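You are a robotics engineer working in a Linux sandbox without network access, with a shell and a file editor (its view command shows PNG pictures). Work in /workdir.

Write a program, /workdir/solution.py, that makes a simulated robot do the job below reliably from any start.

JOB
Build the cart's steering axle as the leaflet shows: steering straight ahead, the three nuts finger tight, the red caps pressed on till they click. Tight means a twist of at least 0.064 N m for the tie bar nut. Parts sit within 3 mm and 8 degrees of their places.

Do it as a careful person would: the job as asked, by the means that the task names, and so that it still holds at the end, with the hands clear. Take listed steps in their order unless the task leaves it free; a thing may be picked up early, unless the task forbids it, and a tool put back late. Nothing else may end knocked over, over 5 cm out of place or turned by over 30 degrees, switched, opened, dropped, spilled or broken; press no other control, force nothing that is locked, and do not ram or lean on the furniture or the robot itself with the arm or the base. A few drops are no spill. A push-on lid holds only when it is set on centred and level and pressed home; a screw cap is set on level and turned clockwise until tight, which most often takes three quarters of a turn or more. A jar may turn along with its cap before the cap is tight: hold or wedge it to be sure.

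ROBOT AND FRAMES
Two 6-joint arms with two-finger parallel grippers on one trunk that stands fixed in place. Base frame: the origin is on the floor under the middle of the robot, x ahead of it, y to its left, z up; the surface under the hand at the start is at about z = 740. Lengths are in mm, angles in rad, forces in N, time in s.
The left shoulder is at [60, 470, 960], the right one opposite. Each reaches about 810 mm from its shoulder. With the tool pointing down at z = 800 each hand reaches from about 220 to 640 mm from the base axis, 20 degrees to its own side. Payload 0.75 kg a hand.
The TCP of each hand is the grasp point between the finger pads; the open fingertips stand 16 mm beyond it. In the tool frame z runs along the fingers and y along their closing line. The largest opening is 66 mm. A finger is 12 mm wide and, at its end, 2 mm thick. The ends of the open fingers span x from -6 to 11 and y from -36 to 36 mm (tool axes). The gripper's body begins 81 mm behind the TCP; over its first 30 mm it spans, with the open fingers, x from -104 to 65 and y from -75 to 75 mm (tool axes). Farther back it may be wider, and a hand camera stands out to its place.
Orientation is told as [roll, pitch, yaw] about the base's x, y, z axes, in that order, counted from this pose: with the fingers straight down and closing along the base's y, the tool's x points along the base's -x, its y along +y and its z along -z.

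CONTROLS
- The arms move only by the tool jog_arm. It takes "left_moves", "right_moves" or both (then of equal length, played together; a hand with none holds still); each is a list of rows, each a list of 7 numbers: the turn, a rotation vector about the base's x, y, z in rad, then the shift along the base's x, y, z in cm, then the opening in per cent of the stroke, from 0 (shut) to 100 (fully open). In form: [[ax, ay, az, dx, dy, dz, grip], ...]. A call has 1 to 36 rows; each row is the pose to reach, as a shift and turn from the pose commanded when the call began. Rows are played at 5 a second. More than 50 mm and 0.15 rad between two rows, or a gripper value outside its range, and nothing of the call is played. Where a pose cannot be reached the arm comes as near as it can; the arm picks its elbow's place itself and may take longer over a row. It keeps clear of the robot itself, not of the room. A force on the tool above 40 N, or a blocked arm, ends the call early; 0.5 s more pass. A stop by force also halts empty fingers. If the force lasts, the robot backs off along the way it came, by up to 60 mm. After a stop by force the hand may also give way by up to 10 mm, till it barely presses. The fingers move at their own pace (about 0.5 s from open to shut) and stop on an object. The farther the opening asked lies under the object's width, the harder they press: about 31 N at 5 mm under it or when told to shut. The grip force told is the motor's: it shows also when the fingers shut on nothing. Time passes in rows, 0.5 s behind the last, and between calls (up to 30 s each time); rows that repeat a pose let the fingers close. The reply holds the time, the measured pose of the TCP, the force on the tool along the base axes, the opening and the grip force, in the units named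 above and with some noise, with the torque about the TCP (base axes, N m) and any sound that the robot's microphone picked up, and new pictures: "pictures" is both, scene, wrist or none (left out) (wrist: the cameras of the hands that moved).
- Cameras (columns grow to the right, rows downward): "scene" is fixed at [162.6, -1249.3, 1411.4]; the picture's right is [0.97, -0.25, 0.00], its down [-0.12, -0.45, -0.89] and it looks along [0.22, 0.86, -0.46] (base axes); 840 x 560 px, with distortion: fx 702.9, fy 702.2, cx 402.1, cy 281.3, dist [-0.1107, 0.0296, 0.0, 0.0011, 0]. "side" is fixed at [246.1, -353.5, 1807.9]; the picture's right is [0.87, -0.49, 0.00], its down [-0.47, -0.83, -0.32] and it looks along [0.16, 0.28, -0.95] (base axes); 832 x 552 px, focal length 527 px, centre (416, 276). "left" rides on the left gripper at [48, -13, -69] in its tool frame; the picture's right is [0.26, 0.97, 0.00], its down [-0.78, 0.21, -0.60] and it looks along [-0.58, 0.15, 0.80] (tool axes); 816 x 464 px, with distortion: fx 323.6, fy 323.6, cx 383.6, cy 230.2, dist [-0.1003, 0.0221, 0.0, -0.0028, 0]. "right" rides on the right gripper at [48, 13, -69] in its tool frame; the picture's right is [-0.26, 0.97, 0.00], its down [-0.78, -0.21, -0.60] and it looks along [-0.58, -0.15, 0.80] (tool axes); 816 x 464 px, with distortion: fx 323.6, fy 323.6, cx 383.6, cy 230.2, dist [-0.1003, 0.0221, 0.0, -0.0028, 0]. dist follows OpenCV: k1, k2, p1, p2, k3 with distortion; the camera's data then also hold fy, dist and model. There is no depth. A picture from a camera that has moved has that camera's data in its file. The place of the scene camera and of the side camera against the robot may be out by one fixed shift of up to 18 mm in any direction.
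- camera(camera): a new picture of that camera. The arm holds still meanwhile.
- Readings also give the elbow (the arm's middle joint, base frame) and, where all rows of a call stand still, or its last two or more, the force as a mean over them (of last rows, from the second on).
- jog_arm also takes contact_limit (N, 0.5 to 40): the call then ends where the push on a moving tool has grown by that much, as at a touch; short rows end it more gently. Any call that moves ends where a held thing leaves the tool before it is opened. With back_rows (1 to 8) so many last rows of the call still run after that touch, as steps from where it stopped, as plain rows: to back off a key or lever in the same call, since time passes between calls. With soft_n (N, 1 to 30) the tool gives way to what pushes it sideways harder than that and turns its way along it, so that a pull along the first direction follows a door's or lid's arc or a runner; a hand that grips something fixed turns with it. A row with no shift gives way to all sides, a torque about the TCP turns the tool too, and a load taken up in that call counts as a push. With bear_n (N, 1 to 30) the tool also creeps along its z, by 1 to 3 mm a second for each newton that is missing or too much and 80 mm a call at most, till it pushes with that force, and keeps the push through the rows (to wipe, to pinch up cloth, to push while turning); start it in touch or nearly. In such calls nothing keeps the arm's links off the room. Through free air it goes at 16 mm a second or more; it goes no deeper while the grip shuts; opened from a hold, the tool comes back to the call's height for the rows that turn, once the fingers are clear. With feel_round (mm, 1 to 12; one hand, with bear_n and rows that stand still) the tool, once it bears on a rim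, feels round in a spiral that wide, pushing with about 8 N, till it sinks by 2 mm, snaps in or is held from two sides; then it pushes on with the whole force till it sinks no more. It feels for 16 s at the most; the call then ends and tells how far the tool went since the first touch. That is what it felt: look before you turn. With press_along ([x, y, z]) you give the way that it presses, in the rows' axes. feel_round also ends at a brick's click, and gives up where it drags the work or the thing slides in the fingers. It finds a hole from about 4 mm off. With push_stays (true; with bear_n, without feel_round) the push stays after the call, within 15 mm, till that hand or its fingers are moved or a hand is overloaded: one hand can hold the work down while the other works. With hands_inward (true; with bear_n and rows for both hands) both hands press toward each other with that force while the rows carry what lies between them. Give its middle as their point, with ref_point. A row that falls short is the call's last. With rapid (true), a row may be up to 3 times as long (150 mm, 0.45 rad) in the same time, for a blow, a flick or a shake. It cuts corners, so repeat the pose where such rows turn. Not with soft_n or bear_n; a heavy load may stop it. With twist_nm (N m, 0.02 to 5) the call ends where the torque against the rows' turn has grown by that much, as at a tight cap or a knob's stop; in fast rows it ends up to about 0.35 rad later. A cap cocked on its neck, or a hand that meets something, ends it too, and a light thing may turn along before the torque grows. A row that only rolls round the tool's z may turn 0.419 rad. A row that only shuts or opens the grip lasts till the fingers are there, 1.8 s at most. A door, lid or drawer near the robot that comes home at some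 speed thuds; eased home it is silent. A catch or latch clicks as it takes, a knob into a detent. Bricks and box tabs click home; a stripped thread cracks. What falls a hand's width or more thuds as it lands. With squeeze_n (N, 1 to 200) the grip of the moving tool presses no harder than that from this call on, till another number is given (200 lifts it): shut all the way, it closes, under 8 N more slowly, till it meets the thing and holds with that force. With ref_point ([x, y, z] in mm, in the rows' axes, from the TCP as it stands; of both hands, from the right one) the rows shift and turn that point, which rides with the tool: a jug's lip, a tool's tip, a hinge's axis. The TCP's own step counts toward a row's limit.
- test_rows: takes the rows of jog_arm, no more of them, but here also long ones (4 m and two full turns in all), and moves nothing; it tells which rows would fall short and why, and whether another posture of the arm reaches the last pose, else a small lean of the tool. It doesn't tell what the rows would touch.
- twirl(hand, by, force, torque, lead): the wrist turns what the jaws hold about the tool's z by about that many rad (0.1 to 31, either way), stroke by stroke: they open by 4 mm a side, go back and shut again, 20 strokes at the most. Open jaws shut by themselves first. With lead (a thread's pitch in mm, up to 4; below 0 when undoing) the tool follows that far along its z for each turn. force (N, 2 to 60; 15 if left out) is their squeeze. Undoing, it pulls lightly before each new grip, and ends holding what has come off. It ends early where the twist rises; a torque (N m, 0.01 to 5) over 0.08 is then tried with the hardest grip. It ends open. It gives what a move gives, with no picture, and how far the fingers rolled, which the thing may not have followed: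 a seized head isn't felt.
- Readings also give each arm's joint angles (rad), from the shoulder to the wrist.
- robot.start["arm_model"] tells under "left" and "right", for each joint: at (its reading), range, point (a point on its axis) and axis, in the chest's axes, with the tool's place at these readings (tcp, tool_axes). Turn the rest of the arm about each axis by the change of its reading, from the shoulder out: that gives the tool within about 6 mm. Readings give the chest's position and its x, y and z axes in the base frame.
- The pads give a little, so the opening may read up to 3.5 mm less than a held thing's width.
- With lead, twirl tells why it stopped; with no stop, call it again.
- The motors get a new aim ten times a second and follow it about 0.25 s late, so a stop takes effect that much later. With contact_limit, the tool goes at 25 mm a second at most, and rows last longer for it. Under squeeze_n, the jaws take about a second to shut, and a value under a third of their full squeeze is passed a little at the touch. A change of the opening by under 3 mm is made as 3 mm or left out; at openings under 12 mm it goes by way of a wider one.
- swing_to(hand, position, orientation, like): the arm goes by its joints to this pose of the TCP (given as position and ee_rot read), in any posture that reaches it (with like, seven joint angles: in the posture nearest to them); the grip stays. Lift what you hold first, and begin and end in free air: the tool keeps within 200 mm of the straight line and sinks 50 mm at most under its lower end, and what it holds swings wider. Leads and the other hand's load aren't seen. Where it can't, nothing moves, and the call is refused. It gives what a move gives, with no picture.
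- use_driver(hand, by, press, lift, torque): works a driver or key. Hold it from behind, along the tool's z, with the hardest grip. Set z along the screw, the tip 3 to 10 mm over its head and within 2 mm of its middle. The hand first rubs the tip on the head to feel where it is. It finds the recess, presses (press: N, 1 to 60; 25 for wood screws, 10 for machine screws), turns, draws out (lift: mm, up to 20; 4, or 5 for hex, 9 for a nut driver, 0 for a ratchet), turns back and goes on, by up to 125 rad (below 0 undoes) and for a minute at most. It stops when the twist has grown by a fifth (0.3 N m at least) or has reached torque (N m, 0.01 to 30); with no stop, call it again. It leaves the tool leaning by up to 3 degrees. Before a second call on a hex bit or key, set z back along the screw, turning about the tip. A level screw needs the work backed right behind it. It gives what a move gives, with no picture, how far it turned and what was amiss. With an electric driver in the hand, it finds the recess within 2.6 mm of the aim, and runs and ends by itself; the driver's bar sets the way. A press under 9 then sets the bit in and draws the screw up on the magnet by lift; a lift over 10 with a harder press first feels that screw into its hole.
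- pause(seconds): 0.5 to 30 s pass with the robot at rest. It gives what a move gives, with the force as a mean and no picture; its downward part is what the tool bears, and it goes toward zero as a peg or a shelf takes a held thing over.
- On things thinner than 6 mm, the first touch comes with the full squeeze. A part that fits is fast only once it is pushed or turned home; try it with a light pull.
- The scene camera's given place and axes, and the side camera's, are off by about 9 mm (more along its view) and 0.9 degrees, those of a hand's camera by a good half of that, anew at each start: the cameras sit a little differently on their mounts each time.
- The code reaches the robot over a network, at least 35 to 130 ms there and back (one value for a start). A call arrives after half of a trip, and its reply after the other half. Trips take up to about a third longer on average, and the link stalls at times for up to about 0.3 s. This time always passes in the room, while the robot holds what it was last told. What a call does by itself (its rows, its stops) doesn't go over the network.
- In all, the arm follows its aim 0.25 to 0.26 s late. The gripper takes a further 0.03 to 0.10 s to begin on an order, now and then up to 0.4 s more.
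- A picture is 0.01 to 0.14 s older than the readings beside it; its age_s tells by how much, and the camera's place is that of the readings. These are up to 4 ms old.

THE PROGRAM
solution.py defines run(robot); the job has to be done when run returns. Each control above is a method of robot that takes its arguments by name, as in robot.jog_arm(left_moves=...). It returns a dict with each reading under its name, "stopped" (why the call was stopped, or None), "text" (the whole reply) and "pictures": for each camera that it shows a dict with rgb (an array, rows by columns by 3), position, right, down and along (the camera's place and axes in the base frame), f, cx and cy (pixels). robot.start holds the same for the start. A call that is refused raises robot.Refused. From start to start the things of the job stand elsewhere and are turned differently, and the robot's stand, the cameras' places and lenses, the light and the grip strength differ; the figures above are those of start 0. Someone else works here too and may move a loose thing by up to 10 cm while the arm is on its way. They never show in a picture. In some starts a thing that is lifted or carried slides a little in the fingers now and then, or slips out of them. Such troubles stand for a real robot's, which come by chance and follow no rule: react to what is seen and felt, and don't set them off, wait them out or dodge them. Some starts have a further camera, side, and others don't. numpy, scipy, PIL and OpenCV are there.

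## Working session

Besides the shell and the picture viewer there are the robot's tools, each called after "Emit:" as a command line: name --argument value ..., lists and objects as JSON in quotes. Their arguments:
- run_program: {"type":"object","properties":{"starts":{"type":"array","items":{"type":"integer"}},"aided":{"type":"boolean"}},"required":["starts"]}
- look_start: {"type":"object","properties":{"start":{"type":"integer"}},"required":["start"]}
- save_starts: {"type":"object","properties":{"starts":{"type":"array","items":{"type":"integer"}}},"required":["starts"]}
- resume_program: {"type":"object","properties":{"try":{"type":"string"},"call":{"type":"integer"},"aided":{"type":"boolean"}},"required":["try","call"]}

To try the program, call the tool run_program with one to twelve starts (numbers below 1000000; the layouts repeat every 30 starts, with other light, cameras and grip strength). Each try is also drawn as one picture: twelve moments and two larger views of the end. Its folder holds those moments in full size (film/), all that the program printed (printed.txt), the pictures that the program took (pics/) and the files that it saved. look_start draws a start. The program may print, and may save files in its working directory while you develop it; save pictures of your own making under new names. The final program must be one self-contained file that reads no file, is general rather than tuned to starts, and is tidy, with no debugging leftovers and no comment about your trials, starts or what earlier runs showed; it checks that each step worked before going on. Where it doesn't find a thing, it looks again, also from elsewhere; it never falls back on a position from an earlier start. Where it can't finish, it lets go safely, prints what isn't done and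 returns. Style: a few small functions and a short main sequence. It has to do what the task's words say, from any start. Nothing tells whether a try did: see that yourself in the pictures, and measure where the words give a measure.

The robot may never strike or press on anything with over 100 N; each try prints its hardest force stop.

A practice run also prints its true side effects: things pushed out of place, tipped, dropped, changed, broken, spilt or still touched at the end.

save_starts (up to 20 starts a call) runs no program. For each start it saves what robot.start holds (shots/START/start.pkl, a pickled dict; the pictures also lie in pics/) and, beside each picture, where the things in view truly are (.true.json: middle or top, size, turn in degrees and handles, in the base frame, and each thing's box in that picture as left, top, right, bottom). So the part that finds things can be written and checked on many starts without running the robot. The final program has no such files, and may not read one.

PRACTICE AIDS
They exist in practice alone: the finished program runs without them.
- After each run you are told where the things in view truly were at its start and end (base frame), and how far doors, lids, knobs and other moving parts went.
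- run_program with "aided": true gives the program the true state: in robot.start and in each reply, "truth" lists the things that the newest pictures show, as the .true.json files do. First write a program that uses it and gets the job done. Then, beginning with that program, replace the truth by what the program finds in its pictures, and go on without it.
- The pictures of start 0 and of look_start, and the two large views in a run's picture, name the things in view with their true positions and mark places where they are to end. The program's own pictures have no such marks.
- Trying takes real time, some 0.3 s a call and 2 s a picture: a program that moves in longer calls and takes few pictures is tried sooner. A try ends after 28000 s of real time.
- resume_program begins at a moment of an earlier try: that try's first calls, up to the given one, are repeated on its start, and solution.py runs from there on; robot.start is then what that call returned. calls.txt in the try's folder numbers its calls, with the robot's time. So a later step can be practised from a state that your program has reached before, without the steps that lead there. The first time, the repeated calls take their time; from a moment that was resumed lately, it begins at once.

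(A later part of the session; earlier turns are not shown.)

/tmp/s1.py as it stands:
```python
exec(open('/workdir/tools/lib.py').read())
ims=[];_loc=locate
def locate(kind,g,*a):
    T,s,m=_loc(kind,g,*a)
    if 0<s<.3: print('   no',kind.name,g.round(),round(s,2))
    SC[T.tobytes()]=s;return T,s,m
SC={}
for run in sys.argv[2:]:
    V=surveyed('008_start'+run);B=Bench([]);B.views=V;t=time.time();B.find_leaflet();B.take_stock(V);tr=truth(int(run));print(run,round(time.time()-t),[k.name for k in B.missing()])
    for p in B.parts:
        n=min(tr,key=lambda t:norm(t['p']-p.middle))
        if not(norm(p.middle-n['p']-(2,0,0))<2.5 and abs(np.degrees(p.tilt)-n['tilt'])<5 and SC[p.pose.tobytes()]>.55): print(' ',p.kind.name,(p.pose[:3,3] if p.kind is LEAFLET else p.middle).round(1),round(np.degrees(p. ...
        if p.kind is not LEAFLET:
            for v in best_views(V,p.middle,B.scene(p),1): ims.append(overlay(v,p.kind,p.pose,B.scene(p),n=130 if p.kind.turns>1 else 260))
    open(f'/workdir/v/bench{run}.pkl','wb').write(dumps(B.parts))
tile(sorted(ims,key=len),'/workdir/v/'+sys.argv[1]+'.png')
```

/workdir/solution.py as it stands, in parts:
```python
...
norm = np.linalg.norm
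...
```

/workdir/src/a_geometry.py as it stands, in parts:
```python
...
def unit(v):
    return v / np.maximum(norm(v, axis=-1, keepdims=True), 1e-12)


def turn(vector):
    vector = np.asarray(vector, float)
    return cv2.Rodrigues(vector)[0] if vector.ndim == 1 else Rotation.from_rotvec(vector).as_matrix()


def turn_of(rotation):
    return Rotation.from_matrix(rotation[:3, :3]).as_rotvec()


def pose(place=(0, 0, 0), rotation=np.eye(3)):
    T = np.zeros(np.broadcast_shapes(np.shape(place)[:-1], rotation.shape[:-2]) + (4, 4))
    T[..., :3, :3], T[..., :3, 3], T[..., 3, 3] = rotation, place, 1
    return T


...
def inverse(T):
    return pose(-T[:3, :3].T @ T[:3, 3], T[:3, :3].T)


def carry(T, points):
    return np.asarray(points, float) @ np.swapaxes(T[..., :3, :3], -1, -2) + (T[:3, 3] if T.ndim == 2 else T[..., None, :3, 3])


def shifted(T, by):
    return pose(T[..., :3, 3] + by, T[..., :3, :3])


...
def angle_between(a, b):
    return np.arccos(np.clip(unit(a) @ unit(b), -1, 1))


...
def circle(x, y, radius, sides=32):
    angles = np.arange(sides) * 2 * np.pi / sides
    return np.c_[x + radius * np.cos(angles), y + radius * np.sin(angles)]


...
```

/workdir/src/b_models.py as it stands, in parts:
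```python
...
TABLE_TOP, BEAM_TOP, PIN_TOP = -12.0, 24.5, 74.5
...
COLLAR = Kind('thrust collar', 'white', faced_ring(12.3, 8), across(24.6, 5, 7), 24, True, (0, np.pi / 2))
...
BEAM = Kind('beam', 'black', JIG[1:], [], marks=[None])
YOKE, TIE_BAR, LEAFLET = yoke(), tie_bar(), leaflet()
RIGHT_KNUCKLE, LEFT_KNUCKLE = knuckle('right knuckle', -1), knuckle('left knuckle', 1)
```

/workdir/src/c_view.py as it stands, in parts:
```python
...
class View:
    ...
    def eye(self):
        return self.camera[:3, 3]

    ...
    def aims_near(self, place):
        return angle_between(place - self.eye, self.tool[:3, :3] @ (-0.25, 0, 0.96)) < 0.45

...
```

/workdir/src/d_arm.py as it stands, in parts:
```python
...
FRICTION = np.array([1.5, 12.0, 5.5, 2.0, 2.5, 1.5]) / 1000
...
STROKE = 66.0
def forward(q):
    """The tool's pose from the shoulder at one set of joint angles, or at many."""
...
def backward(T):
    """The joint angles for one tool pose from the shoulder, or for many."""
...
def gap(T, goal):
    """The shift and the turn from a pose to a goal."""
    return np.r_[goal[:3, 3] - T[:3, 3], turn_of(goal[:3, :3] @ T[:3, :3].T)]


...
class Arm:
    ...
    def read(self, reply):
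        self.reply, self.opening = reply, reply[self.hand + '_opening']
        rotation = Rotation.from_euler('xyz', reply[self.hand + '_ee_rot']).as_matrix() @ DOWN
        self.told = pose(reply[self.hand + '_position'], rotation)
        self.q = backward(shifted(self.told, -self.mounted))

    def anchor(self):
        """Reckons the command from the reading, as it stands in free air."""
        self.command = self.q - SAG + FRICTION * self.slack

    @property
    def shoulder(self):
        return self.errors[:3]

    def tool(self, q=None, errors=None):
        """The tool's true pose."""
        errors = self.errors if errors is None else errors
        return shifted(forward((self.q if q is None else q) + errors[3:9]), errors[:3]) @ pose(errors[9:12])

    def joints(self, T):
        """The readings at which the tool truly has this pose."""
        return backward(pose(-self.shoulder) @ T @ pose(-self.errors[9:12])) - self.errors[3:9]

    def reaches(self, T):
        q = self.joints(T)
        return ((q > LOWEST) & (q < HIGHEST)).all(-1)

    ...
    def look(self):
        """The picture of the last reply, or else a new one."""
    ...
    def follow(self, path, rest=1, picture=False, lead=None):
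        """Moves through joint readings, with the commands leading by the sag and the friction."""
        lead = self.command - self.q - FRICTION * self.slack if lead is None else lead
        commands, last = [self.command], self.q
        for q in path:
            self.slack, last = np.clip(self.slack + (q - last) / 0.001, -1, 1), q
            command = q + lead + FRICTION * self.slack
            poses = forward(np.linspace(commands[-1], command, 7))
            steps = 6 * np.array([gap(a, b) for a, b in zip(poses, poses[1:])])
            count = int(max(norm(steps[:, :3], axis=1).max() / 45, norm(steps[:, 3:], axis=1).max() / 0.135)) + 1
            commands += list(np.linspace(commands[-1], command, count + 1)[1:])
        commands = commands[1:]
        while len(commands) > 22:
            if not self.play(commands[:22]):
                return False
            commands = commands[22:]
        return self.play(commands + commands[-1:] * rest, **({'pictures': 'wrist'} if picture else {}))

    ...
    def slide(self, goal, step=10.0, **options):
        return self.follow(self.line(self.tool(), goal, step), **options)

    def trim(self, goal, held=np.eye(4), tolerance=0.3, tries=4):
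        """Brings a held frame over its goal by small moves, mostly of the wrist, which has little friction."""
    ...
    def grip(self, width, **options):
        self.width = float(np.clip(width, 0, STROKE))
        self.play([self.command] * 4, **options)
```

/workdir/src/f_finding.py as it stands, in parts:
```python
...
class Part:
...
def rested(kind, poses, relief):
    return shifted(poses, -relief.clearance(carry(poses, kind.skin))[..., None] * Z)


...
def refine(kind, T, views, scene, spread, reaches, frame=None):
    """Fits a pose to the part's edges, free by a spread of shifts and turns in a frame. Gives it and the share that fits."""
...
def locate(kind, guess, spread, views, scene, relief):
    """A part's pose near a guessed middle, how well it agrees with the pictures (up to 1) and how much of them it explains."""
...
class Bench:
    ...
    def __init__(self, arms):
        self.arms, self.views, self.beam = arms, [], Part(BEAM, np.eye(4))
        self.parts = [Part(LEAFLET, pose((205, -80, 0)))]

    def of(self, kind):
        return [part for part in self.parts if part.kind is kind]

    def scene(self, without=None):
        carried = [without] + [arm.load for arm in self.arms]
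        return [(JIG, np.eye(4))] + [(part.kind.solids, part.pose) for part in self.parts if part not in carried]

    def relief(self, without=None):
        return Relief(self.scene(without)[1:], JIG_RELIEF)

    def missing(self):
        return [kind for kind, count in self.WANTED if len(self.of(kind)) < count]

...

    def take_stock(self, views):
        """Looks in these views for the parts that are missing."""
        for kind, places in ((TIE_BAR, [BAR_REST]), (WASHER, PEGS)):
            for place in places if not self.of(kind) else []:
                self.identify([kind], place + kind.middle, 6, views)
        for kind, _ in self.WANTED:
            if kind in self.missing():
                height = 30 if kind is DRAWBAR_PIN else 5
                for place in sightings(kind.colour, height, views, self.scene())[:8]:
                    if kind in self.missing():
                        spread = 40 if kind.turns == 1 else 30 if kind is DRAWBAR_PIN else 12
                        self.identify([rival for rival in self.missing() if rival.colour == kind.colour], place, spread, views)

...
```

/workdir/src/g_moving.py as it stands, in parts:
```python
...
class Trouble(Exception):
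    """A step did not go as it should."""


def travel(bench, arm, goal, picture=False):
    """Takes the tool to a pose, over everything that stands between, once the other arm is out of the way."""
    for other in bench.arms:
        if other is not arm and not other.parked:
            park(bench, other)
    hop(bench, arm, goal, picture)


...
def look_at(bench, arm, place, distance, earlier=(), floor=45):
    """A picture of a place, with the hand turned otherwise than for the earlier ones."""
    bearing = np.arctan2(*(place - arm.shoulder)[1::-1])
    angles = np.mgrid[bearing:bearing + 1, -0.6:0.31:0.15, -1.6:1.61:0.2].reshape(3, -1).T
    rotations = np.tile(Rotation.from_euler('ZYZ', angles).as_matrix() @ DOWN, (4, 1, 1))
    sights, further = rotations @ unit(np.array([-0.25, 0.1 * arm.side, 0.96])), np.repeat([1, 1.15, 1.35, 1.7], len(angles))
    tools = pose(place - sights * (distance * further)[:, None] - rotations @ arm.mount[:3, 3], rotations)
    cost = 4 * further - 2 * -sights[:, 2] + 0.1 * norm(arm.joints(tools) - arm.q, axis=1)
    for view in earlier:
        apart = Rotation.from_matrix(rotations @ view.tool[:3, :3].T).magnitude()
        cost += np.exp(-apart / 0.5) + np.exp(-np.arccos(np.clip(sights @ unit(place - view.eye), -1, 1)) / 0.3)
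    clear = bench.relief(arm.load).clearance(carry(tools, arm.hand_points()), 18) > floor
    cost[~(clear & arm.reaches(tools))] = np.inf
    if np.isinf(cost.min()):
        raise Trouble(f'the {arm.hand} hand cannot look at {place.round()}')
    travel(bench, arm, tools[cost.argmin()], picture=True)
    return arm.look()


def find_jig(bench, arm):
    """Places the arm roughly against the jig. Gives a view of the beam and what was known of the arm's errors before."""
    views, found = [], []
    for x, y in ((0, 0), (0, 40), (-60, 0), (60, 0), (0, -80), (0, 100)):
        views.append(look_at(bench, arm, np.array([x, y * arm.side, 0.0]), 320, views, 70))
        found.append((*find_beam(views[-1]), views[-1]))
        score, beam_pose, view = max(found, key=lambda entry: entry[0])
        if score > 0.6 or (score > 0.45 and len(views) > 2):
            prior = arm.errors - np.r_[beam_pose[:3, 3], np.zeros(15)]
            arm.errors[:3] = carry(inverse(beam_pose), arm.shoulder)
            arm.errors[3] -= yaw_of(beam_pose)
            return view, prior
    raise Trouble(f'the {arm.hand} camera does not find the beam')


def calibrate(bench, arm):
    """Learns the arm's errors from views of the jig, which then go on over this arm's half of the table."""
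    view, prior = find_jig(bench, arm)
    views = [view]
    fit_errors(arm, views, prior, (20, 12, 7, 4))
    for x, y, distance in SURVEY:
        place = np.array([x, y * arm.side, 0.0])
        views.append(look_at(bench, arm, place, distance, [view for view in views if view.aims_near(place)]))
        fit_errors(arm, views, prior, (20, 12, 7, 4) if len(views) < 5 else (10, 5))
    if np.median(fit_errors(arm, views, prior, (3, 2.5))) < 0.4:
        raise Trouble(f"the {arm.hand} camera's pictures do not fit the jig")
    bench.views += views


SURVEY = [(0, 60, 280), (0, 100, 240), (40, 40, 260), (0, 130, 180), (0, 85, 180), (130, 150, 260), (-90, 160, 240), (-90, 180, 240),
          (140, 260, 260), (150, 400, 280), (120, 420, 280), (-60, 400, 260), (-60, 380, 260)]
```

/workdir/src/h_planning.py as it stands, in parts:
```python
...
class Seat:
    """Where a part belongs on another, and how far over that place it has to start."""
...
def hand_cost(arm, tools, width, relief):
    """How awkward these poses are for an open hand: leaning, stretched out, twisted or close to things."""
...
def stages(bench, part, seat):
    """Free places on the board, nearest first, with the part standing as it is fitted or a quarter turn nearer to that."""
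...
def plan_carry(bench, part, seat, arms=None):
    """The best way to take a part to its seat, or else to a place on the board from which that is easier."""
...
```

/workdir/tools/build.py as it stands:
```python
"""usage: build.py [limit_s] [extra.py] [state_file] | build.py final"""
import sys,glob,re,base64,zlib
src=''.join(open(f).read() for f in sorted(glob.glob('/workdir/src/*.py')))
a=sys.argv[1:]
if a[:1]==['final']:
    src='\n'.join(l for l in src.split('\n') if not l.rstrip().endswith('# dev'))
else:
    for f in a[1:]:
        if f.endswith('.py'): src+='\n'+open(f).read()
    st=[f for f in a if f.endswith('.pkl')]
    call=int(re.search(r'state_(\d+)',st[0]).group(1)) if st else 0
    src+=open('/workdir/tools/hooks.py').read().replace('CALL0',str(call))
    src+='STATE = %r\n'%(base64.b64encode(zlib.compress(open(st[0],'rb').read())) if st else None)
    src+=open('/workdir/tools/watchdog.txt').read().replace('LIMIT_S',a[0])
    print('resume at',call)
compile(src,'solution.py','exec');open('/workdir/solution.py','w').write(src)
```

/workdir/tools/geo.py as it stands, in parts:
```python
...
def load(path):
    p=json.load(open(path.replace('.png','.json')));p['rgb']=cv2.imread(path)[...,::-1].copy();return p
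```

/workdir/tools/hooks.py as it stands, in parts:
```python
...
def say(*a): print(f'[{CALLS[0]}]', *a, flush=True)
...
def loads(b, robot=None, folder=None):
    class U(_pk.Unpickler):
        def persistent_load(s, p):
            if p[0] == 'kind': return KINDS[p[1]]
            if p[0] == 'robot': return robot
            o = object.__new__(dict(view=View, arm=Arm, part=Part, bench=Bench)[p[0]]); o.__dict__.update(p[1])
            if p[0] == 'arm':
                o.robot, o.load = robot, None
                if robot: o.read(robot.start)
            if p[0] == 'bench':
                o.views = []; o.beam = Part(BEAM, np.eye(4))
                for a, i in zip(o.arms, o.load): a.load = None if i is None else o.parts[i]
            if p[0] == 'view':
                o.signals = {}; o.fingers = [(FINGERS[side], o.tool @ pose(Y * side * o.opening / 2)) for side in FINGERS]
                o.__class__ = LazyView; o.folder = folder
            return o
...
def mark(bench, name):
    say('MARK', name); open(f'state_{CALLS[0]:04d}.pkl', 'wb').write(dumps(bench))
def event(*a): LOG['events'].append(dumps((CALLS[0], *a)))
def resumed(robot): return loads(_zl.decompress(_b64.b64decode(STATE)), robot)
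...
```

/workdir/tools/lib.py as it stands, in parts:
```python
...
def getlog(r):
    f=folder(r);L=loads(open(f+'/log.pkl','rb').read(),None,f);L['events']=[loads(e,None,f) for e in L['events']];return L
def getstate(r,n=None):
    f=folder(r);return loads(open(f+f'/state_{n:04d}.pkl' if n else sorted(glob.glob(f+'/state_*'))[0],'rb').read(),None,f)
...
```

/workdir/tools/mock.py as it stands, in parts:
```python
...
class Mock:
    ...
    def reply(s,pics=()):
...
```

```bash
cd /workdir && python3 - <<'E'
s=open('src/g_moving.py').read()
s=s.replace('''    """A picture of a place, with the hand turned otherwise than for the earlier ones."""''','''    """A picture of a place, with the hand turned otherwise than at the earlier tool poses."""''')
s=s.replace('''    for view in earlier:
        apart = Rotation.from_matrix(rotations @ view.tool[:3, :3].T).magnitude()
        cost += np.exp(-apart / 0.5) + np.exp(-np.arccos(np.clip(sights @ unit(place - view.eye), -1, 1)) / 0.3)
''','''    for tool in earlier:
        apart = Rotation.from_matrix(rotations @ tool[:3, :3].T).magnitude()
        cost += np.exp(-apart / 0.5) + np.exp(-angle_between(sights, place - carry(tool, arm.mount[:3, 3])) / 0.3)
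''')
s=s.replace("320, views, 70)","320, [view.tool for view in views], 70)").replace("[view for view in views if view.aims_near(place)]","[view.tool for view in views if view.aims_near(place)]")
open('src/g_moving.py','w').write(s)
s=open('src/d_arm.py').read()
s=s.replace("        lead = self.command - self.q - FRICTION * self.slack if lead is None else lead\n","        lead = self.lead if lead is None else lead\n")
s=s.replace('''    def tool(self, q=None''','''    @property
    def lead(self):
        return self.command - self.q - FRICTION * self.slack

    @property
    def carried(self):
        return self.tool() @ self.held

    def tool(self, q=None''')
open('src/d_arm.py','w').write(s)
E
cat > src/i_actions.py <<'E'

# ---------------------------------------------------------------- picking up and putting down

def examine(bench, part, views):
    """Takes a part's pose from fresh views, or strikes it off the bench if they do not show it."""
    T, score, _ = locate(part.kind, part.middle, 6 + part.kind.radius / 6, views, bench.scene(part), bench.relief(part))
    say('examine', part.kind.name, round(score, 2), carry(T, part.kind.middle), 'moved', carry(T, part.kind.middle) - part.middle, 'tilt', round(np.degrees(angle_between(T[:3, 2], Z))))  # dev
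    event('examine', part.kind, T, views, bench.parts, bench.parts.index(part))  # dev
    if score < 0.35:
        bench.parts.remove(part)
        raise Trouble(f'the {part.kind.name} is not where it was seen')
    part.pose = T


def approach(bench, part, seat):
    """Looks at a part from two sides, ending over it. Gives the plan to carry it."""
    plan = plan_carry(bench, part, seat)
    arm, hover = plan.arm, shifted(plan.tool, Z * HOVER)
    views = [look_at(bench, arm, part.middle, 125 + 0.6 * part.kind.radius, [hover] * 2, 12)]
    arm.width = min(STROKE, plan.width + 30)
    travel(bench, arm, hover, picture=True)
    examine(bench, part, views + [arm.look()])
    plan = plan_carry(bench, part, seat, [arm])
    say('plan', arm.hand, round(plan.cost, 1), plan.final, plan.goal[:3, 3], 'tilt', round(np.degrees(angle_between(plan.tool[:3, 2], -Z))))  # dev
    if np.isinf(plan.cost):
        raise Trouble(f'no hand can take the {part.kind.name}')
    return plan


def pick_up(bench, part, plan):
    arm, hover = plan.arm, shifted(plan.tool, Z * HOVER)
    arm.width = plan.width + ROOM
    travel(bench, arm, hover)
    arm.slide(shifted(plan.tool, Z * 14))
    arm.trim(shifted(plan.tool, Z * 12), tolerance=0.7, tries=2)
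    arm.slide(plan.tool)
    arm.trim(plan.tool, tolerance=1.0, tries=2)
    say('at grasp', gap(plan.tool, arm.tool()) * [1, 1, 1, 57, 57, 57])  # dev
    arm.grip(0)
    say('gripped', arm.opening, arm.reply[arm.hand + '_gripper_force'], 'of', plan.width)  # dev
    arm.load, arm.held = part, inverse(arm.tool()) @ part.pose
    arm.held[1, 3] = (inverse(plan.tool) @ part.pose)[1, 3]
    arm.slide(hover, picture=True)
    check_hold(bench, arm, plan.width)


def check_hold(bench, arm, width):
    """Makes sure that the part is in the hand, and measures how it lies there."""
    view, kind = arm.look(), arm.load.kind
    if not width - 5 < arm.opening < width + 3:
        raise Trouble(f'the {kind.name} is not between the fingers')
    spread = [2, 0.3, 0.8, 0.02, 0.12, 0.04]
    T, share = refine(kind, arm.carried, [view], bench.scene(), spread, (14, 8, 4, 2.5), arm.tool() @ pose(PAD))
    event('held', kind, T, [view], bench.parts, bench.parts.index(arm.load))  # dev
    held = inverse(arm.tool()) @ T
    say('in hand', round(share, 2), arm.opening, carry(held @ inverse(arm.held), PAD) - PAD, np.degrees(turn_of(held @ inverse(arm.held))))  # dev
    arm.held = held


def let_go(bench, arm, width, rise):
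    part = arm.load
    part.pose, arm.load = arm.carried, None
    arm.grip(width + PLAY)
    arm.slide(shifted(arm.tool(), Z * rise), picture=True)


def lower(arm, goal, **options):
    """Moves the held part straight to a pose. Gives how far over it the part stays."""
    arm.slide(goal @ inverse(arm.held), **options)
    return arm.carried[2, 3] - goal[2, 3]


def set_down(bench, plan):
    arm, part = plan.arm, plan.arm.load
    tool = plan.goal @ inverse(inverse(plan.tool) @ part.pose)
    goal = rested(part.kind, tool @ arm.held, bench.relief())
    travel(bench, arm, shifted(goal, Z * 25) @ inverse(arm.held))
    lower(arm, shifted(goal, Z * 6))
    say('set down', lower(arm, shifted(goal, -Z)))  # dev
    let_go(bench, arm, plan.width, HOVER)
    part.pose = plan.goal


def line_up(bench, plan, seat):
    """Brings the held part just over its seat. Gives its pose in the seat as the camera sees that."""
    arm, host = plan.arm, seat.host
    own = inverse(host.pose) @ plan.goal
    travel(bench, arm, shifted(plan.goal, Z * (seat.rise + 20)) @ inverse(arm.held))
    lower(arm, shifted(plan.goal, Z * (seat.rise + 7)), picture=True)
    check_hold(bench, arm, plan.width)
    scene = bench.scene(host)[host is bench.beam:] + [(arm.load.kind.solids, arm.carried)]
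    T, share = refine(host.kind, host.pose, [arm.look()], scene, [1, 1, 0.5, 0.002, 0.002, 0.01], (5, 3, 2), seat.pose)
    goal = T @ own
    say('host seen', round(share, 2), goal[:3, 3] - plan.goal[:3, 3])  # dev
    arm.trim(shifted(goal, Z * (seat.rise + 4)), arm.held)
    say('lined up', gap(goal, arm.carried) * [1, 1, 1, 57, 57, 57])  # dev
    return goal


def thread(arm, goal, rise):
    """Slides the held part down its pin, feeling round for the pin if it sits on top."""
    lead = arm.lead
    for aside in np.vstack([np.zeros((1, 2)), circle(0, 0, 1.3, 5), circle(0, 0, 2.6, 8)]):
        if aside.any():
            lower(arm, shifted(goal, (*aside, rise + 4)), lead=lead)
            arm.trim(shifted(goal, (*aside, rise + 3)), arm.held)
            lead = arm.lead
        lower(arm, shifted(goal, (*aside, max(rise - 9, -1))), lead=lead)
        say('threading', aside, gap(goal, arm.carried) * [1, 1, 1, 57, 57, 57], 'rise', rise, arm.reply[arm.hand + '_force'])  # dev
        if arm.carried[2, 3] < goal[2, 3] + rise - 3.5:
            break
    else:
        raise Trouble(f'the {arm.load.kind.name} does not go on its pin')
    for _ in range(4):
        over = lower(arm, shifted(goal, -Z))
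        say('down', gap(goal, arm.carried) * [1, 1, 1, 57, 57, 57], arm.reply[arm.hand + '_force'])  # dev
        if over < 2.5:
            return
    raise Trouble(f'the {arm.load.kind.name} sticks on its pin')


def slide_on(bench, plan, seat):
    goal = line_up(bench, plan, seat)
    thread(plan.arm, goal, seat.rise)
    let_go(bench, plan.arm, plan.width, seat.rise + 10)
    return goal


def fit(bench, kind, seat, method=slide_on):
    """Fetches a part of this kind, by way of the board if need be, and fits it."""
    mark(bench, kind.name)  # dev
    part = min((part for part in bench.of(kind) if not part.fitted), key=lambda part: plan_carry(bench, part, seat).cost)
    for _ in range(5):
        plan = approach(bench, part, seat)
        pick_up(bench, part, plan)
        if plan.final:
            part.pose, part.fitted = method(bench, plan, seat), True
            return part
        set_down(bench, plan)
    raise Trouble(f'the {kind.name} could not be brought to its place')
E
cat > tools/x1.py <<'E'
def run(robot):
    bench = resumed(robot)
    for arm in bench.arms: arm.mount = arm.look().mount
    for y in (140, 0, -140):
        fit(bench, COLLAR, Seat(bench.beam, (0, y, 24.5), 50))
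    for kind, y in ((YOKE, 0), (RIGHT_KNUCKLE, -140), (LEFT_KNUCKLE, 140)):
        fit(bench, kind, Seat(bench.beam, (0, y, 32.5), 42))
    mark(bench, 'end')
E
python3 tools/build.py 900 tools/x1.py v/s0/state_0034.pkl; tail -3 runs/008_start0/calls.txt
```

```text
resume at 34
32 108.0 s jog_arm
33 112.0 s jog_arm
34 115.7 s jog_arm
```

Emit:
resume_program --try "008_start0" --call 34

```text
start 0: the program ran to its end; ended at 116 s after 1 calls; force stops 0; side effects: none; picture: runs/009_start0/film.png
truly, at the start (base frame, mm): left steering knuckle middle [553.0, 240.0, 768.0], turned 54.0 degrees; right steering knuckle middle [601.0, -301.0, 768.0], turned 23.0 degrees; steering yoke middle [551.0, -456.0, 768.0], turned 80.0 degrees; steering tie bar middle [581.0, -50.0, 768.0], turned -90.0 degrees; thrust collar middle [397.0, 170.0, 756.0], turned 20.0 degrees; link spacer middle [361.0, 127.0, 757.0], turned -2.0 degrees; tie bar washer middle [385.0, -282.0, 762.0], turned -90.0 degrees; thrust collar middle [304.0, 253.0, 756.0], turned 137.0 degrees; link spacer middle [392.0, 262.0, 757.0], turned 93.0 degrees; tie bar washer middle [385.0, -334.0, 762.0], turned -90.0 degrees; thrust collar middle [315.0, 322.0, 756.0], turned -114.0 degrees; link spacer middle [433.0, 384.0, 748.0], turned 178.0 degrees; tie bar washer middle [385.0, -386.0, 762.0], turned -90.0 degrees; drawbar pin middle [286.0, -177.0, 762.0], turned -132.0 degrees; tie bar nut middle [410.0, -542.0, 744.0], turned 70.0 degrees; kingpin cap middle [527.0, 36.0, 759.0], turned -104.0 degrees
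truly, at the end (base frame, mm): left steering knuckle middle [553.0, 240.0, 768.0], turned 54.0 degrees; right steering knuckle middle [601.0, -301.0, 768.0], turned 23.0 degrees; steering yoke middle [551.0, -456.0, 768.0], turned 80.0 degrees; steering tie bar middle [581.0, -50.0, 768.0], turned -90.0 degrees; thrust collar middle [397.0, 170.0, 756.0], turned 20.0 degrees; link spacer middle [361.0, 127.0, 757.0], turned -2.0 degrees; tie bar washer middle [385.0, -282.0, 762.0], turned -90.0 degrees; thrust collar middle [304.0, 253.0, 756.0], turned 137.0 degrees; link spacer middle [392.0, 262.0, 757.0], turned 93.0 degrees; tie bar washer middle [385.0, -334.0, 762.0], turned -90.0 degrees; thrust collar middle [315.0, 322.0, 756.0], turned -114.0 degrees; link spacer middle [433.0, 384.0, 748.0], turned 178.0 degrees; tie bar washer middle [385.0, -386.0, 762.0], turned -90.0 degrees; drawbar pin middle [286.0, -177.0, 762.0], turned -132.0 degrees; tie bar nut middle [410.0, -542.0, 744.0], turned 70.0 degrees; kingpin cap middle [527.0, 36.0, 759.0], turned -104.0 degrees
Traceback (most recent call last):
  File "solution.py", line 1360, in run
    try: _inner_run(Counted(robot))
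         ~~~~~~~~~~^^^^^^^^^^^^^^^^
  File "solution.py", line 1291, in run
    for arm in bench.arms: arm.mount = arm.look().mount
                                       ~~~~~~~~^^
  File "solution.py", line 1318, in _look
    v = _look0(s); v.call, v.hand = CALLS[0], s.hand; LOG['views'].append(v); return v
  File "solution.py", line 572, in look
    self.read(self.robot.camera(camera=self.hand))
    ~~~~~~~~~^^^^^^^^^^^^^^^^^^^^^^^^^^^^^^^^^^^^^
  File "solution.py", line 517, in read
    self.reply, self.opening = reply, reply[self.hand + '_opening']
                                      ~~~~~^^^^^^^^^^^^^^^^^^^^^^^^
KeyError: 'right_opening'
real s 1 cpu s 2
```

```bash
cd /workdir && sed -i "s/            self.read(self.robot.camera(camera=self.hand))/            self.play([self.command], pictures='wrist')/" src/d_arm.py && sed -i '/arm.mount = /d' tools/x1.py && python3 tools/build.py 900 tools/x1.py v/s0/state_0034.pkl
```

```text
resume at 34
```

Emit:
resume_program --try "008_start0" --call 34

```text
start 0: the program ran to its end; ended at 124 s after 2 calls; force stops 0; side effects: none; picture: runs/010_start0/film.png
truly, at the start (base frame, mm): left steering knuckle middle [553.0, 240.0, 768.0], turned 54.0 degrees; right steering knuckle middle [601.0, -301.0, 768.0], turned 23.0 degrees; steering yoke middle [551.0, -456.0, 768.0], turned 80.0 degrees; steering tie bar middle [581.0, -50.0, 768.0], turned -90.0 degrees; thrust collar middle [397.0, 170.0, 756.0], turned 20.0 degrees; link spacer middle [361.0, 127.0, 757.0], turned -2.0 degrees; tie bar washer middle [385.0, -282.0, 762.0], turned -90.0 degrees; thrust collar middle [304.0, 253.0, 756.0], turned 137.0 degrees; link spacer middle [392.0, 262.0, 757.0], turned 93.0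 degrees; tie bar washer middle [385.0, -334.0, 762.0], turned -90.0 degrees; thrust collar middle [315.0, 322.0, 756.0], turned -114.0 degrees; link spacer middle [433.0, 384.0, 748.0], turned 178.0 degrees; tie bar washer middle [385.0, -386.0, 762.0], turned -90.0 degrees; drawbar pin middle [286.0, -177.0, 762.0], turned -132.0 degrees; tie bar nut middle [410.0, -542.0, 744.0], turned 70.0 degrees; kingpin cap middle [527.0, 36.0, 759.0], turned -104.0 degrees
truly, at the end (base frame, mm): left steering knuckle middle [553.0, 240.0, 768.0], turned 54.0 degrees; right steering knuckle middle [601.0, -301.0, 768.0], turned 23.0 degrees; steering yoke middle [551.0, -456.0, 768.0], turned 80.0 degrees; steering tie bar middle [581.0, -50.0, 768.0], turned -90.0 degrees; thrust collar middle [397.0, 170.0, 756.0], turned 19.0 degrees; link spacer middle [361.0, 127.0, 757.0], turned -2.0 degrees; tie bar washer middle [385.0, -282.0, 762.0], turned -90.0 degrees; thrust collar middle [304.0, 253.0, 756.0], turned 136.0 degrees; link spacer middle [392.0, 262.0, 757.0], turned 93.0 degrees; tie bar washer middle [385.0, -334.0, 762.0], turned -90.0 degrees; thrust collar middle [402.0, 316.0, 756.0], turned -121.0 degrees; link spacer middle [433.0, 384.0, 748.0], turned 178.0 degrees; tie bar washer middle [385.0, -386.0, 762.0], turned -90.0 degrees; drawbar pin middle [286.0, -177.0, 762.0], turned -132.0 degrees; tie bar nut middle [410.0, -542.0, 744.0], turned 70.0 degrees; kingpin cap middle [527.0, 36.0, 759.0], turned -104.0 degrees
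[34] MARK thrust collar
[36] examine thrust collar -1.0 [-106.61  365.      3.9 ] moved [ 6.6  -6.47  0.04] tilt 0
Traceback (most recent call last):
  File "solution.py", line 1359, in run
    try: _inner_run(Counted(robot))
         ~~~~~~~~~~^^^^^^^^^^^^^^^^
  File "solution.py", line 1292, in run
    fit(bench, COLLAR, Seat(bench.beam, (0, y, 24.5), 50))
    ~~~^^^^^^^^^^^^^^^^^^^^^^^^^^^^^^^^^^^^^^^^^^^^^^^^^^^
  File "solution.py", line 1281, in fit
    plan = approach(bench, part, seat)
  File "solution.py", line 1169, in approach
    examine(bench, part, views + [arm.look()])
    ~~~~~~~^^^^^^^^^^^^^^^^^^^^^^^^^^^^^^^^^^^
  File "solution.py", line 1158, in examine
    raise Trouble(f'the {part.kind.name} is not where it was seen')
<run_path>.Trouble: the thrust collar is not where it was seen
real s 10 cpu s 2
```

```bash
cd /workdir && python3 - <<'E'
s=open('src/i_actions.py').read()
s=s[:s.index("def fit(bench")]+'''def seek(bench, kind):
    """Looks for a missing part, first round where the last one went missing and then over the whole table."""
    near = min(bench.arms, key=lambda arm: norm(bench.lost - arm.shoulder))
    sweep = [(arm, np.array([x, y * arm.side, 0.0]), 0.8 * distance) for arm in sorted(bench.arms, key=lambda arm: arm is not near)
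             for x, y, distance in SURVEY[::-1]]
    views = []
    for arm, place, distance in [(near, bench.lost, distance) for distance in (220, 220, 260, 150)] + sweep:
        views.append(look_at(bench, arm, place, distance, [view.tool for view in views if view.aims_near(place)], 25))
        if len(views) % 2 == 0:
            bench.take_stock(views[-6:], [kind])
        if bench.loose(kind):
            return
    raise Stuck(f'no {kind.name} is to be found')


def recover(bench, seat):
    """After trouble: lays down what a hand still holds, and strikes off what it has lost."""
    for arm in bench.arms:
        part = arm.load
        if part is not None:
            part.pose = arm.carried
            arm.slide(shifted(arm.tool(), Z * max(10, PIN_TOP + 15 - part.pose[2, 3])))
            if arm.opening > 8:
                lay_aside(bench, arm, seat)
            else:
                arm.load = None
                bench.strike_off(part)


def lay_aside(bench, arm, seat):
    poses = stages(bench, arm.load, seat)
    poses = np.concatenate([poses @ pose(rotation=turn(Z * yaw)) for yaw in np.arange(12) * np.pi / 6])
    tools = poses @ inverse(arm.held)
    costs = np.where(arm.reaches(shifted(tools, Z * HOVER)), hand_cost(arm, tools, arm.opening + PLAY, bench.relief()), np.inf)
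    set_down(bench, arm, poses[costs.argmin()], arm.opening)


def fit(bench, kind, seat, method=slide_on):
    """Fetches a part of this kind, by way of the board if need be, and fits it."""
    mark(bench, kind.name)  # dev
    part = None
    for _ in range(14):
        try:
            if not bench.loose(kind):
                seek(bench, kind)
            if part not in bench.loose(kind):
                part = min(bench.loose(kind), key=lambda part: plan_carry(bench, part, seat).cost)
            plan = approach(bench, part, seat)
            pick_up(bench, part, plan)
            if plan.final:
                part.pose, part.fitted = method(bench, plan, seat), True
                return part
            set_down(bench, plan.arm, plan.goal @ inverse(part.pose) @ plan.tool @ plan.arm.held, plan.width)
        except Trouble as trouble:
            print(f'Trying again: {trouble}.')
            recover(bench, seat)
    raise Stuck(f'the {kind.name} could not be fitted')
'''
a=s.index("def set_down");b=s.index("def line_up")
s=s[:a]+'''def set_down(bench, arm, goal, width):
    goal = rested(arm.load.kind, goal, bench.relief())
    travel(bench, arm, shifted(goal, Z * 25) @ inverse(arm.held))
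    lower(arm, shifted(goal, Z * 6))
    lower(arm, shifted(goal, -Z))
    say('set down', gap(goal, arm.carried) * [1, 1, 1, 57, 57, 57])  # dev
    part = arm.load
    let_go(bench, arm, width, HOVER)
    examine(bench, part, [arm.look()])


'''+s[b:]
s=s.replace("        bench.parts.remove(part)\n","        bench.strike_off(part)\n")
open('src/i_actions.py','w').write(s)
s=open('src/g_moving.py').read()
s=s.replace('''    """A step did not go as it should."""
''','''    """A step did not go as it should, and may be tried again."""


class Stuck(Exception):
    """The job cannot be finished."""
''')
s=s.replace("raise Trouble(f'the {arm.hand} camera does not","raise Stuck(f'the {arm.hand} camera does not").replace('''raise Trouble(f"the {arm.hand} camera's''','''raise Stuck(f"the {arm.hand} camera's''')
open('src/g_moving.py','w').write(s)
s=open('src/f_finding.py').read()
s=s.replace('''    def scene(self''','''    def loose(self, kind):
        return [part for part in self.of(kind) if not part.fitted]

    def strike_off(self, part):
        self.parts.remove(part)
        self.lost = part.middle * (1, 1, 0)

    def scene(self''')
s=s.replace("self.arms, self.views, self.beam = arms, [], Part(BEAM, np.eye(4))","self.arms, self.views, self.beam, self.lost = arms, [], Part(BEAM, np.eye(4)), np.zeros(3)")
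s=s.replace("def take_stock(self, views):","def take_stock(self, views, kinds):")
s=s.replace("for place in places if not self.of(kind) else []:","for place in places if kind in kinds and kind in self.missing() else []:")
s=s.replace("        for kind, _ in self.WANTED:\n            if kind in self.missing():","        for kind in kinds:\n            if kind in self.missing():")
open('src/f_finding.py','w').write(s)
s=open('tools/hooks.py').read()
s=s.replace("o.beam = Part(BEAM, np.eye(4))","o.beam = Part(BEAM, np.eye(4)); o.lost = np.zeros(3)")
open('tools/hooks.py','w').write(s)
E
sed -i 's/B.take_stock(V)/B.take_stock(V,B.missing())/' /tmp/s1.py; python3 tools/build.py 900 tools/x1.py v/s0/state_0034.pkl
```

```text
resume at 34
```

Emit:
resume_program --try "008_start0" --call 34

```text
start 0: the program ran to its end; ended at 340 s after 152 calls; force stops 1, the hardest at 48 N; side effects: none; picture: runs/011_start0/film.png
truly, at the start (base frame, mm): left steering knuckle middle [553.0, 240.0, 768.0], turned 54.0 degrees; right steering knuckle middle [601.0, -301.0, 768.0], turned 23.0 degrees; steering yoke middle [551.0, -456.0, 768.0], turned 80.0 degrees; steering tie bar middle [581.0, -50.0, 768.0], turned -90.0 degrees; thrust collar middle [397.0, 170.0, 756.0], turned 20.0 degrees; link spacer middle [361.0, 127.0, 757.0], turned -2.0 degrees; tie bar washer middle [385.0, -282.0, 762.0], turned -90.0 degrees; thrust collar middle [304.0, 253.0, 756.0], turned 137.0 degrees; link spacer middle [392.0, 262.0, 757.0], turned 93.0 degrees; tie bar washer middle [385.0, -334.0, 762.0], turned -90.0 degrees; thrust collar middle [315.0, 322.0, 756.0], turned -114.0 degrees; link spacer middle [433.0, 384.0, 748.0], turned 178.0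 degrees; tie bar washer middle [385.0, -386.0, 762.0], turned -90.0 degrees; drawbar pin middle [286.0, -177.0, 762.0], turned -132.0 degrees; tie bar nut middle [410.0, -542.0, 744.0], turned 70.0 degrees; kingpin cap middle [527.0, 36.0, 759.0], turned -104.0 degrees
truly, at the end (base frame, mm): left steering knuckle middle [553.0, 240.0, 768.0], turned 54.0 degrees; right steering knuckle middle [601.0, -301.0, 768.0], turned 23.0 degrees; steering yoke middle [551.0, -457.0, 768.0], turned 80.0 degrees; steering tie bar middle [581.0, -50.0, 768.0], turned -90.0 degrees; thrust collar middle [329.0, 192.0, 756.0], turned 5.0 degrees; link spacer middle [361.0, 127.0, 757.0], turned -2.0 degrees; tie bar washer middle [385.0, -282.0, 762.0], turned -90.0 degrees; thrust collar middle [429.0, 89.0, 781.0], turned -103.0 degrees; link spacer middle [392.0, 262.0, 757.0], turned 93.0 degrees; tie bar washer middle [385.0, -334.0, 762.0], turned -90.0 degrees; thrust collar middle [402.0, 315.0, 756.0], turned -121.0 degrees; link spacer middle [433.0, 384.0, 748.0], turned 178.0 degrees; tie bar washer middle [385.0, -386.0, 762.0], turned -90.0 degrees; drawbar pin middle [286.0, -177.0, 762.0], turned -132.0 degrees; tie bar nut middle [410.0, -542.0, 744.0], turned 70.0 degrees; kingpin cap middle [527.0, 36.0, 759.0], turned -104.0 degrees
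23.8 [-0.69  0.07  0.  ] [-0.34  1.02  0.36]
[171] in hand 0.52 23.8 [-0.   -0.05  0.19] [0.04 1.13 0.  ]
[171] host seen 0.78 [-0.58  0.58 -0.17]
[175] lined up [ 0.08  1.16 52.98 -7.55 -6.49  0.31]
[176] threading [0. 0.] [-24.75  29.97  36.91   0.68   0.38   0.02] rise 50 [-4.9, 5.2, 0.7]
[177] down [-22.06  25.94   9.76  -0.36   0.07  -1.  ] [-15.6, 23.9, 15.8]
[178] CALL jog_arm stopped in row 5 (left hand): the force on the tool passed its limit at 48 N (the readings are from after the stop); the commanded pose is now the measured one []
[178] down [-21.91  26.11  10.8   -0.61   0.15  -1.46] [-6.0, 7.0, -0.6]
[179] down [-20.9   25.12  10.99  -0.66  -0.22  -1.09] [-14.1, 19.0, 14.4]
[180] down [-19.99  24.14  10.65  -0.87  -0.5   -0.77] [-14.1, 21.6, 25.2]
Trying again: the thrust collar sticks on its pin.
[184] set down [ 1.06  1.44 -0.14  0.25 -0.07  0.05]
[186] examine thrust collar 0.28 [-99.11 241.17   4.1 ] moved [-0.17 -0.25  0.34] tilt 0
Traceback (most recent call last):
  File "solution.py", line 1337, in fit
    part.pose, part.fitted = method(bench, plan, seat), True
                             ~~~~~~^^^^^^^^^^^^^^^^^^^
  File "solution.py", line 1282, in slide_on
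    thread(plan.arm, goal, seat.rise)
    ~~~~~~^^^^^^^^^^^^^^^^^^^^^^^^^^^
  File "solution.py", line 1277, in thread
    raise Trouble(f'the {arm.load.kind.name} sticks on its pin')
<run_path>.Trouble: the thrust collar sticks on its pin

During handling of the above exception, another exception occurred:

Traceback (most recent call last):
  File "solution.py", line 1415, in run
    try: _inner_run(Counted(robot))
         ~~~~~~~~~~^^^^^^^^^^^^^^^^
  File "solution.py", line 1348, in run
    fit(bench, COLLAR, Seat(bench.beam, (0, y, 24.5), 50))
    ~~~^^^^^^^^^^^^^^^^^^^^^^^^^^^^^^^^^^^^^^^^^^^^^^^^^^^
  File "solution.py", line 1342, in fit
    recover(bench, seat)
    ~~~~~~~^^^^^^^^^^^^^
  File "solution.py", line 1310, in recover
    lay_aside(bench, arm, seat)
    ~~~~~~~~~^^^^^^^^^^^^^^^^^^
  File "solution.py", line 1321, in lay_aside
    set_down(bench, arm, poses[costs.argmin()], arm.opening)
    ~~~~~~~~^^^^^^^^^^^^^^^^^^^^^^^^^^^^^^^^^^^^^^^^^^^^^^^^
  File "solution.py", line 1239, in set_down
    examine(bench, part, [arm.look()])
    ~~~~~~~^^^^^^^^^^^^^^^^^^^^^^^^^^^
  File "solution.py", line 1169, in examine
    raise Trouble(f'the {part.kind.name} is not where it was seen')
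<run_path>.Trouble: the thrust collar is not where it was seen
real s 351 cpu s 8
```

```bash
cd /workdir && head -60 runs/011_start0/printed.txt | cut -c1-220
```

```text
[34] MARK thrust collar
[36] examine thrust collar -1.0 [-108.65  365.13    3.9 ] moved [ 4.56 -6.35  0.04] tilt 0
Trying again: the thrust collar is not where it was seen.
[38] examine thrust collar 0.18 [-31.05 219.72   3.99] moved [ 0.28 -0.48  0.09] tilt 0
Trying again: the thrust collar is not where it was seen.
[40] examine thrust collar 0.44 [-123.88  302.61    4.35] moved [0.26 0.29 0.03] tilt 0
[40] plan left 0.0 True [  0.  140.   24.5] tilt 0
[47] at grasp [ 0.83 -0.39 -0.39 -0.13  0.13 -0.17]
[48] gripped 23.0 31.2 of 24.6
[49] in hand 0.72 23.0 [0.95 0.03 0.1 ] [-0.    0.74  0.04]
[51] in hand 0.44 23.0 [ 0.15  0.35 -0.7 ] [-0.06 -7.14  0.4 ]
[51] host seen 0.59 [-0.04 -0.18  0.01]
[55] lined up [-1.48  0.69 52.58  3.21  2.61  0.15]
[56] threading [0. 0.] [ 0.24 -0.62 43.48 -0.21  0.18 -0.6 ] rise 50 [2.7, -3.0, -0.1]
[57] down [ 0.87 -0.97  1.34 -0.32 -0.16 -0.09] [-1.7, 1.7, 9.6]
[59] MARK thrust collar
[63] examine thrust collar 0.41 [-30.83 220.08   3.82] moved [ 0.15  0.27 -0.3 ] tilt 0
[63] plan left 0.9 True [-0.  -0.  24.5] tilt 15
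[68] at grasp [ 0.77  0.58  0.87  0.02 -0.03 -0.07]
[69] gripped 23.3 31.2 of 24.6
[70] in hand 0.54 23.3 [-0.43  0.01 -0.25] [ 0.18 -3.26 -0.19]
[72] in hand 0.53 23.3 [-0.82  0.02  0.  ] [-0.2   1.66  0.16]
[72] host seen 0.8 [0.01 0.01 0.01]
[76] lined up [-0.03 -2.74 61.62 -4.53 -3.13 -0.15]
[77] threading [0. 0.] [-7.13  8.94 49.17 -1.45 -0.94 -0.08] rise 50 [5.3, -5.9, 12.0]
[83] threading [1.3 0. ] [-4.9  12.74 48.43 -0.9  -0.88  0.44] rise 50 [-3.0, 2.9, 3.0]
[89] threading [0.4  1.24] [-5.14 11.57 48.43 -1.15 -0.52  0.28] rise 50 [-0.3, 1.5, 3.9]
[95] threading [-1.05  0.76] [-9.68 11.95 48.32 -0.37 -0.44 -0.06] rise 50 [-3.7, 5.2, 1.8]
[101] threading [-1.05 -0.76] [-7.29  8.06 48.77 -1.16 -0.94  0.33] rise 50 [3.3, -3.5, 6.7]
[107] threading [ 0.4  -1.24] [-7.12  9.38 48.61 -1.09 -0.71  0.05] rise 50 [4.2, -5.7, 7.1]
[113] threading [2.6 0. ] [-5.7  10.3  48.49 -1.28 -0.99 -0.01] rise 50 [-0.7, 0.4, 3.9]
[119] threading [1.84 1.84] [-3.89 10.41 48.19 -1.4  -0.83 -0.02] rise 50 [6.3, -7.5, 8.4]
[125] threading [0.  2.6] [-3.4  10.4  47.99 -1.2  -1.13  0.27] rise 50 [1.3, -1.5, 7.7]
[131] threading [-1.84  1.84] [-8.54 10.11 48.22 -0.66 -0.65 -0.1 ] rise 50 [-2.1, 1.9, 2.5]
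[137] threading [-2.6  0. ] [-8.26  7.17 48.75 -1.18 -1.03  0.02] rise 50 [0.4, -0.7, 6.0]
[143] threading [-1.84 -1.84] [-9.06  8.05 48.17 -1.08 -0.66 -0.08] rise 50 [-1.0, 2.0, 5.1]
[149] threading [-0.  -2.6] [-8.84  8.73 48.01 -0.86 -0.72  0.04] rise 50 [-3.6, 3.3, 4.8]
[155] threading [ 1.84 -1.84] [-4.27 10.37 47.73 -1.15 -0.93  0.38] rise 50 [-1.2, 2.5, 8.7]
Trying again: the thrust collar does not go on its pin.
[159] set down [ 0.18 -0.29  0.03  0.07 -0.02 -0.04]
[161] examine thrust collar 0.75 [-100.35  240.03    4.04] moved [-0.52  0.32  0.11] tilt 0
[163] examine thrust collar 0.9 [-99.85 239.81   3.91] moved [ 0.5  -0.22 -0.13] tilt 0
[163] plan left 0.9 True [-0.  -0.  24.5] tilt 15
[167] at grasp [ 0.27  0.96 -0.04  0.08  0.19  0.02]
[168] gripped 23.8 31.1 of 24.6
[169] in hand 0.47 23.8 [-0.69  0.07  0.  ] [-0.34  1.02  0.36]
[171] in hand 0.52 23.8 [-0.   -0.05  0.19] [0.04 1.13 0.  ]
[171] host seen 0.78 [-0.58  0.58 -0.17]
[175] lined up [ 0.08  1.16 52.98 -7.55 -6.49  0.31]
[176] threading [0. 0.] [-24.75  29.97  36.91   0.68   0.38   0.02] rise 50 [-4.9, 5.2, 0.7]
[177] down [-22.06  25.94   9.76  -0.36   0.07  -1.  ] [-15.6, 23.9, 15.8]
[178] CALL jog_arm stopped in row 5 (left hand): the force on the tool passed its limit at 48 N (the readings are from after the stop); the commanded pose is now the measured one []
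[178] down [-21.91  26.11  10.8   -0.61   0.15  -1.46] [-6.0, 7.0, -0.6]
[179] down [-20.9   25.12  10.99  -0.66  -0.22  -1.09] [-14.1, 19.0, 14.4]
[180] down [-19.99  24.14  10.65  -0.87  -0.5   -0.77] [-14.1, 21.6, 25.2]
Trying again: the thrust collar sticks on its pin.
[184] set down [ 1.06  1.44 -0.14  0.25 -0.07  0.05]
[186] examine thrust collar 0.28 [-99.11 241.17   4.1 ] moved [-0.17 -0.25  0.34] tilt 0
Traceback (most recent call last):
  File "solution.py", line 1337, in fit
```

```bash
cd /workdir && cat >> tools/lib.py <<'E'
def joints_log(r,hand,a,b):
    L=getlog(r);arm=[x for x in getstate(r).arms if x.hand==hand][0];out=[]
    for n,name,k,o in L['calls']:
        arm.read(o);out.append((n,k,arm.q.copy(),arm.tool(),o))
    return arm,[x for x in out if a<=x[0]<=b]
E
python3 - <<'E'
exec(open('/workdir/tools/lib.py').read())
arm,J=joints_log('011','left',34,180)
cmd=forward(getstate('011').arms[1].command)
for n,k,q,T,o in J:
    if 'left_moves' in k:
        r=np.array(k['left_moves'][-1]);cmd=pose(cmd[:3,3]+r[3:6]*10,turn(r[:3])@cmd[:3,:3])
    c=backward(cmd)
    if 41<=n<=57 or 70<=n<=78: print(n,len(k['left_moves']),'q',(q*1e3).round().astype(int),'c-q',((c-q)*1e3).round().astype(int),'c',(c*1e3).round().astype(int),carry(T,PAD).round(1))
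E
```

```text
41 2 q [-704  439 1979  -53  728   70] c-q [  4 -20   4 -13 -15  10] c [-700  419 1983  -65  713   80] [-123.7  302.7   46.8]
42 4 q [-700  516 2000  -62  626   83] c-q [ 1  1 -3 -8 -4  5] c [-698  518 1997  -69  622   88] [-124.5  303.7   17.4]
43 2 q [-703  519 1999  -56  627   74] c-q [  0  -1  -4 -10 -11  13] c [-703  518 1996  -66  616   86] [-125.2  303.8   16.7]
44 2 q [-705  519 1999  -54  616   76] c-q [ 1 -6 -6 -9 -8 14] c [-704  513 1993  -63  609   90] [-123.5  302.    16.6]
45 3 q [-704  557 1993  -63  592   86] c-q [  5  -3 -10  -7  -7   7] c [-699  553 1982  -70  585   93] [-123.8  301.     5.3]
46 2 q [-701  558 1993  -55  593   75] c-q [  5  -4 -10 -10   3  12] c [-696  553 1983  -65  596   87] [-122.7  302.7    5. ]
47 2 q [-700  558 1992  -63  594   89] c-q [-1 -7 -9 -3  6  2] c [-702  551 1983  -65  600   91] [-123.1  302.2    5. ]
48 4 q [-704  557 1991  -56  600   78] c-q [ 2 -6 -8 -9  0 13] c [-702  551 1983  -65  600   91] [-123.9  302.3    5.4]
49 5 q [-704  436 1988  -59  718   80] c-q [  5 -22 -15  -7   2  12] c [-699  413 1973  -66  720   92] [-125.5  302.9   46. ]
50 19 q [ -766   892   987   -58  1283 -2083] c-q [ -5   0 -28   3  -2 -10] c [ -771   892   959   -55  1281 -2093] [ -0.7 145.9  95.2]
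51 2 q [ -773   906   988   -56  1251 -2101] c-q [ -6   1 -14  10  -3 -12] c [ -779   906   973   -46  1249 -2113] [  0.3 139.9  87.6]
52 2 q [ -755   907   987  -106  1247 -2077] c-q [  3   1 -12  -2  -1   4] c [ -752   909   975  -108  1245 -2073] [  1.  138.9  87.3]
53 2 q [ -743   913   988  -134  1248 -2047] c-q [  3  -2 -11  -1   5  -1] c [ -740   911   977  -135  1253 -2048] [  0.7 140.2  84.4]
54 2 q [ -737   913   989  -148  1248 -2046] c-q [  4  -1 -11  -2   6   5] c [ -733   912   978  -150  1253 -2041] [  0.7 140.2  84.4]
55 2 q [ -735   918   990  -154  1252 -2041] c-q [  5  -6 -11  -3   1  10] c [ -730   913   979  -156  1252 -2032] [ -0.6 141.3  81.6]
56 3 q [ -728   886  1086  -177  1120 -2000] c-q [  3 -29  -3   3 -13  -4] c [ -725   857  1083  -174  1106 -2003] [  0.9 140.3  72.4]
57 6 q [ -729   951  1119  -180  1016 -1997] c-q [  0  -2  -2   6 -13  -9] c [ -730   949  1117  -174  1003 -2006] [  1.5 140.   30.3]
70 5 q [-695  621 1706  -89  554  104] c-q [ -1 -24 -18 -15   3  13] c [-695  596 1688 -103  556  117] [-31.1 221.3  43.8]
71 13 q [-887 1221  376 -234 1421  965] c-q [  2 -12   0  -6  -7   2] c [-885 1208  376 -240 1413  967] [-17.3  14.8  95.1]
72 4 q [-882 1235  397 -217 1399  951] c-q [  2  -5 -19  -6   2   0] c [-880 1230  378 -223 1401  951] [-13.2  20.3  79.4]
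73 2 q [-879 1234  400 -244 1288  975] c-q [  3 -17 -24  -7   2   5] c [-876 1216  376 -251 1291  979] [-0.9  0.6 83.8]
74 2 q [-875 1234  391 -248 1293  988] c-q [  1 -14 -15  -8  -4   0] c [-874 1220  376 -257 1290  988] [ 1.1  0.8 86.8]
75 2 q [-876 1234  417 -252 1271  983] c-q [ -2  -4 -41  -4  26  -5] c [-878 1230  376 -256 1298  978] [-0.6  1.2 78.6]
76 2 q [-875 1233  379 -261 1301  988] c-q [  3 -34  -3  -5  -4   3] c [-872 1199  376 -267 1297  991] [-0.2 -1.9 91.6]
77 4 q [-874 1241  396 -255 1342  979] c-q [  2  19 -19   3  23  -9] c [-872 1260  377 -252 1364  970] [-7.1  9.5 79.2]
78 3 q [-873 1239  376 -246 1385  966] c-q [  3 -29   0  -5  -4   3] c [-870 1210  376 -251 1380  969] [-8.4 14.3 85.3]
```

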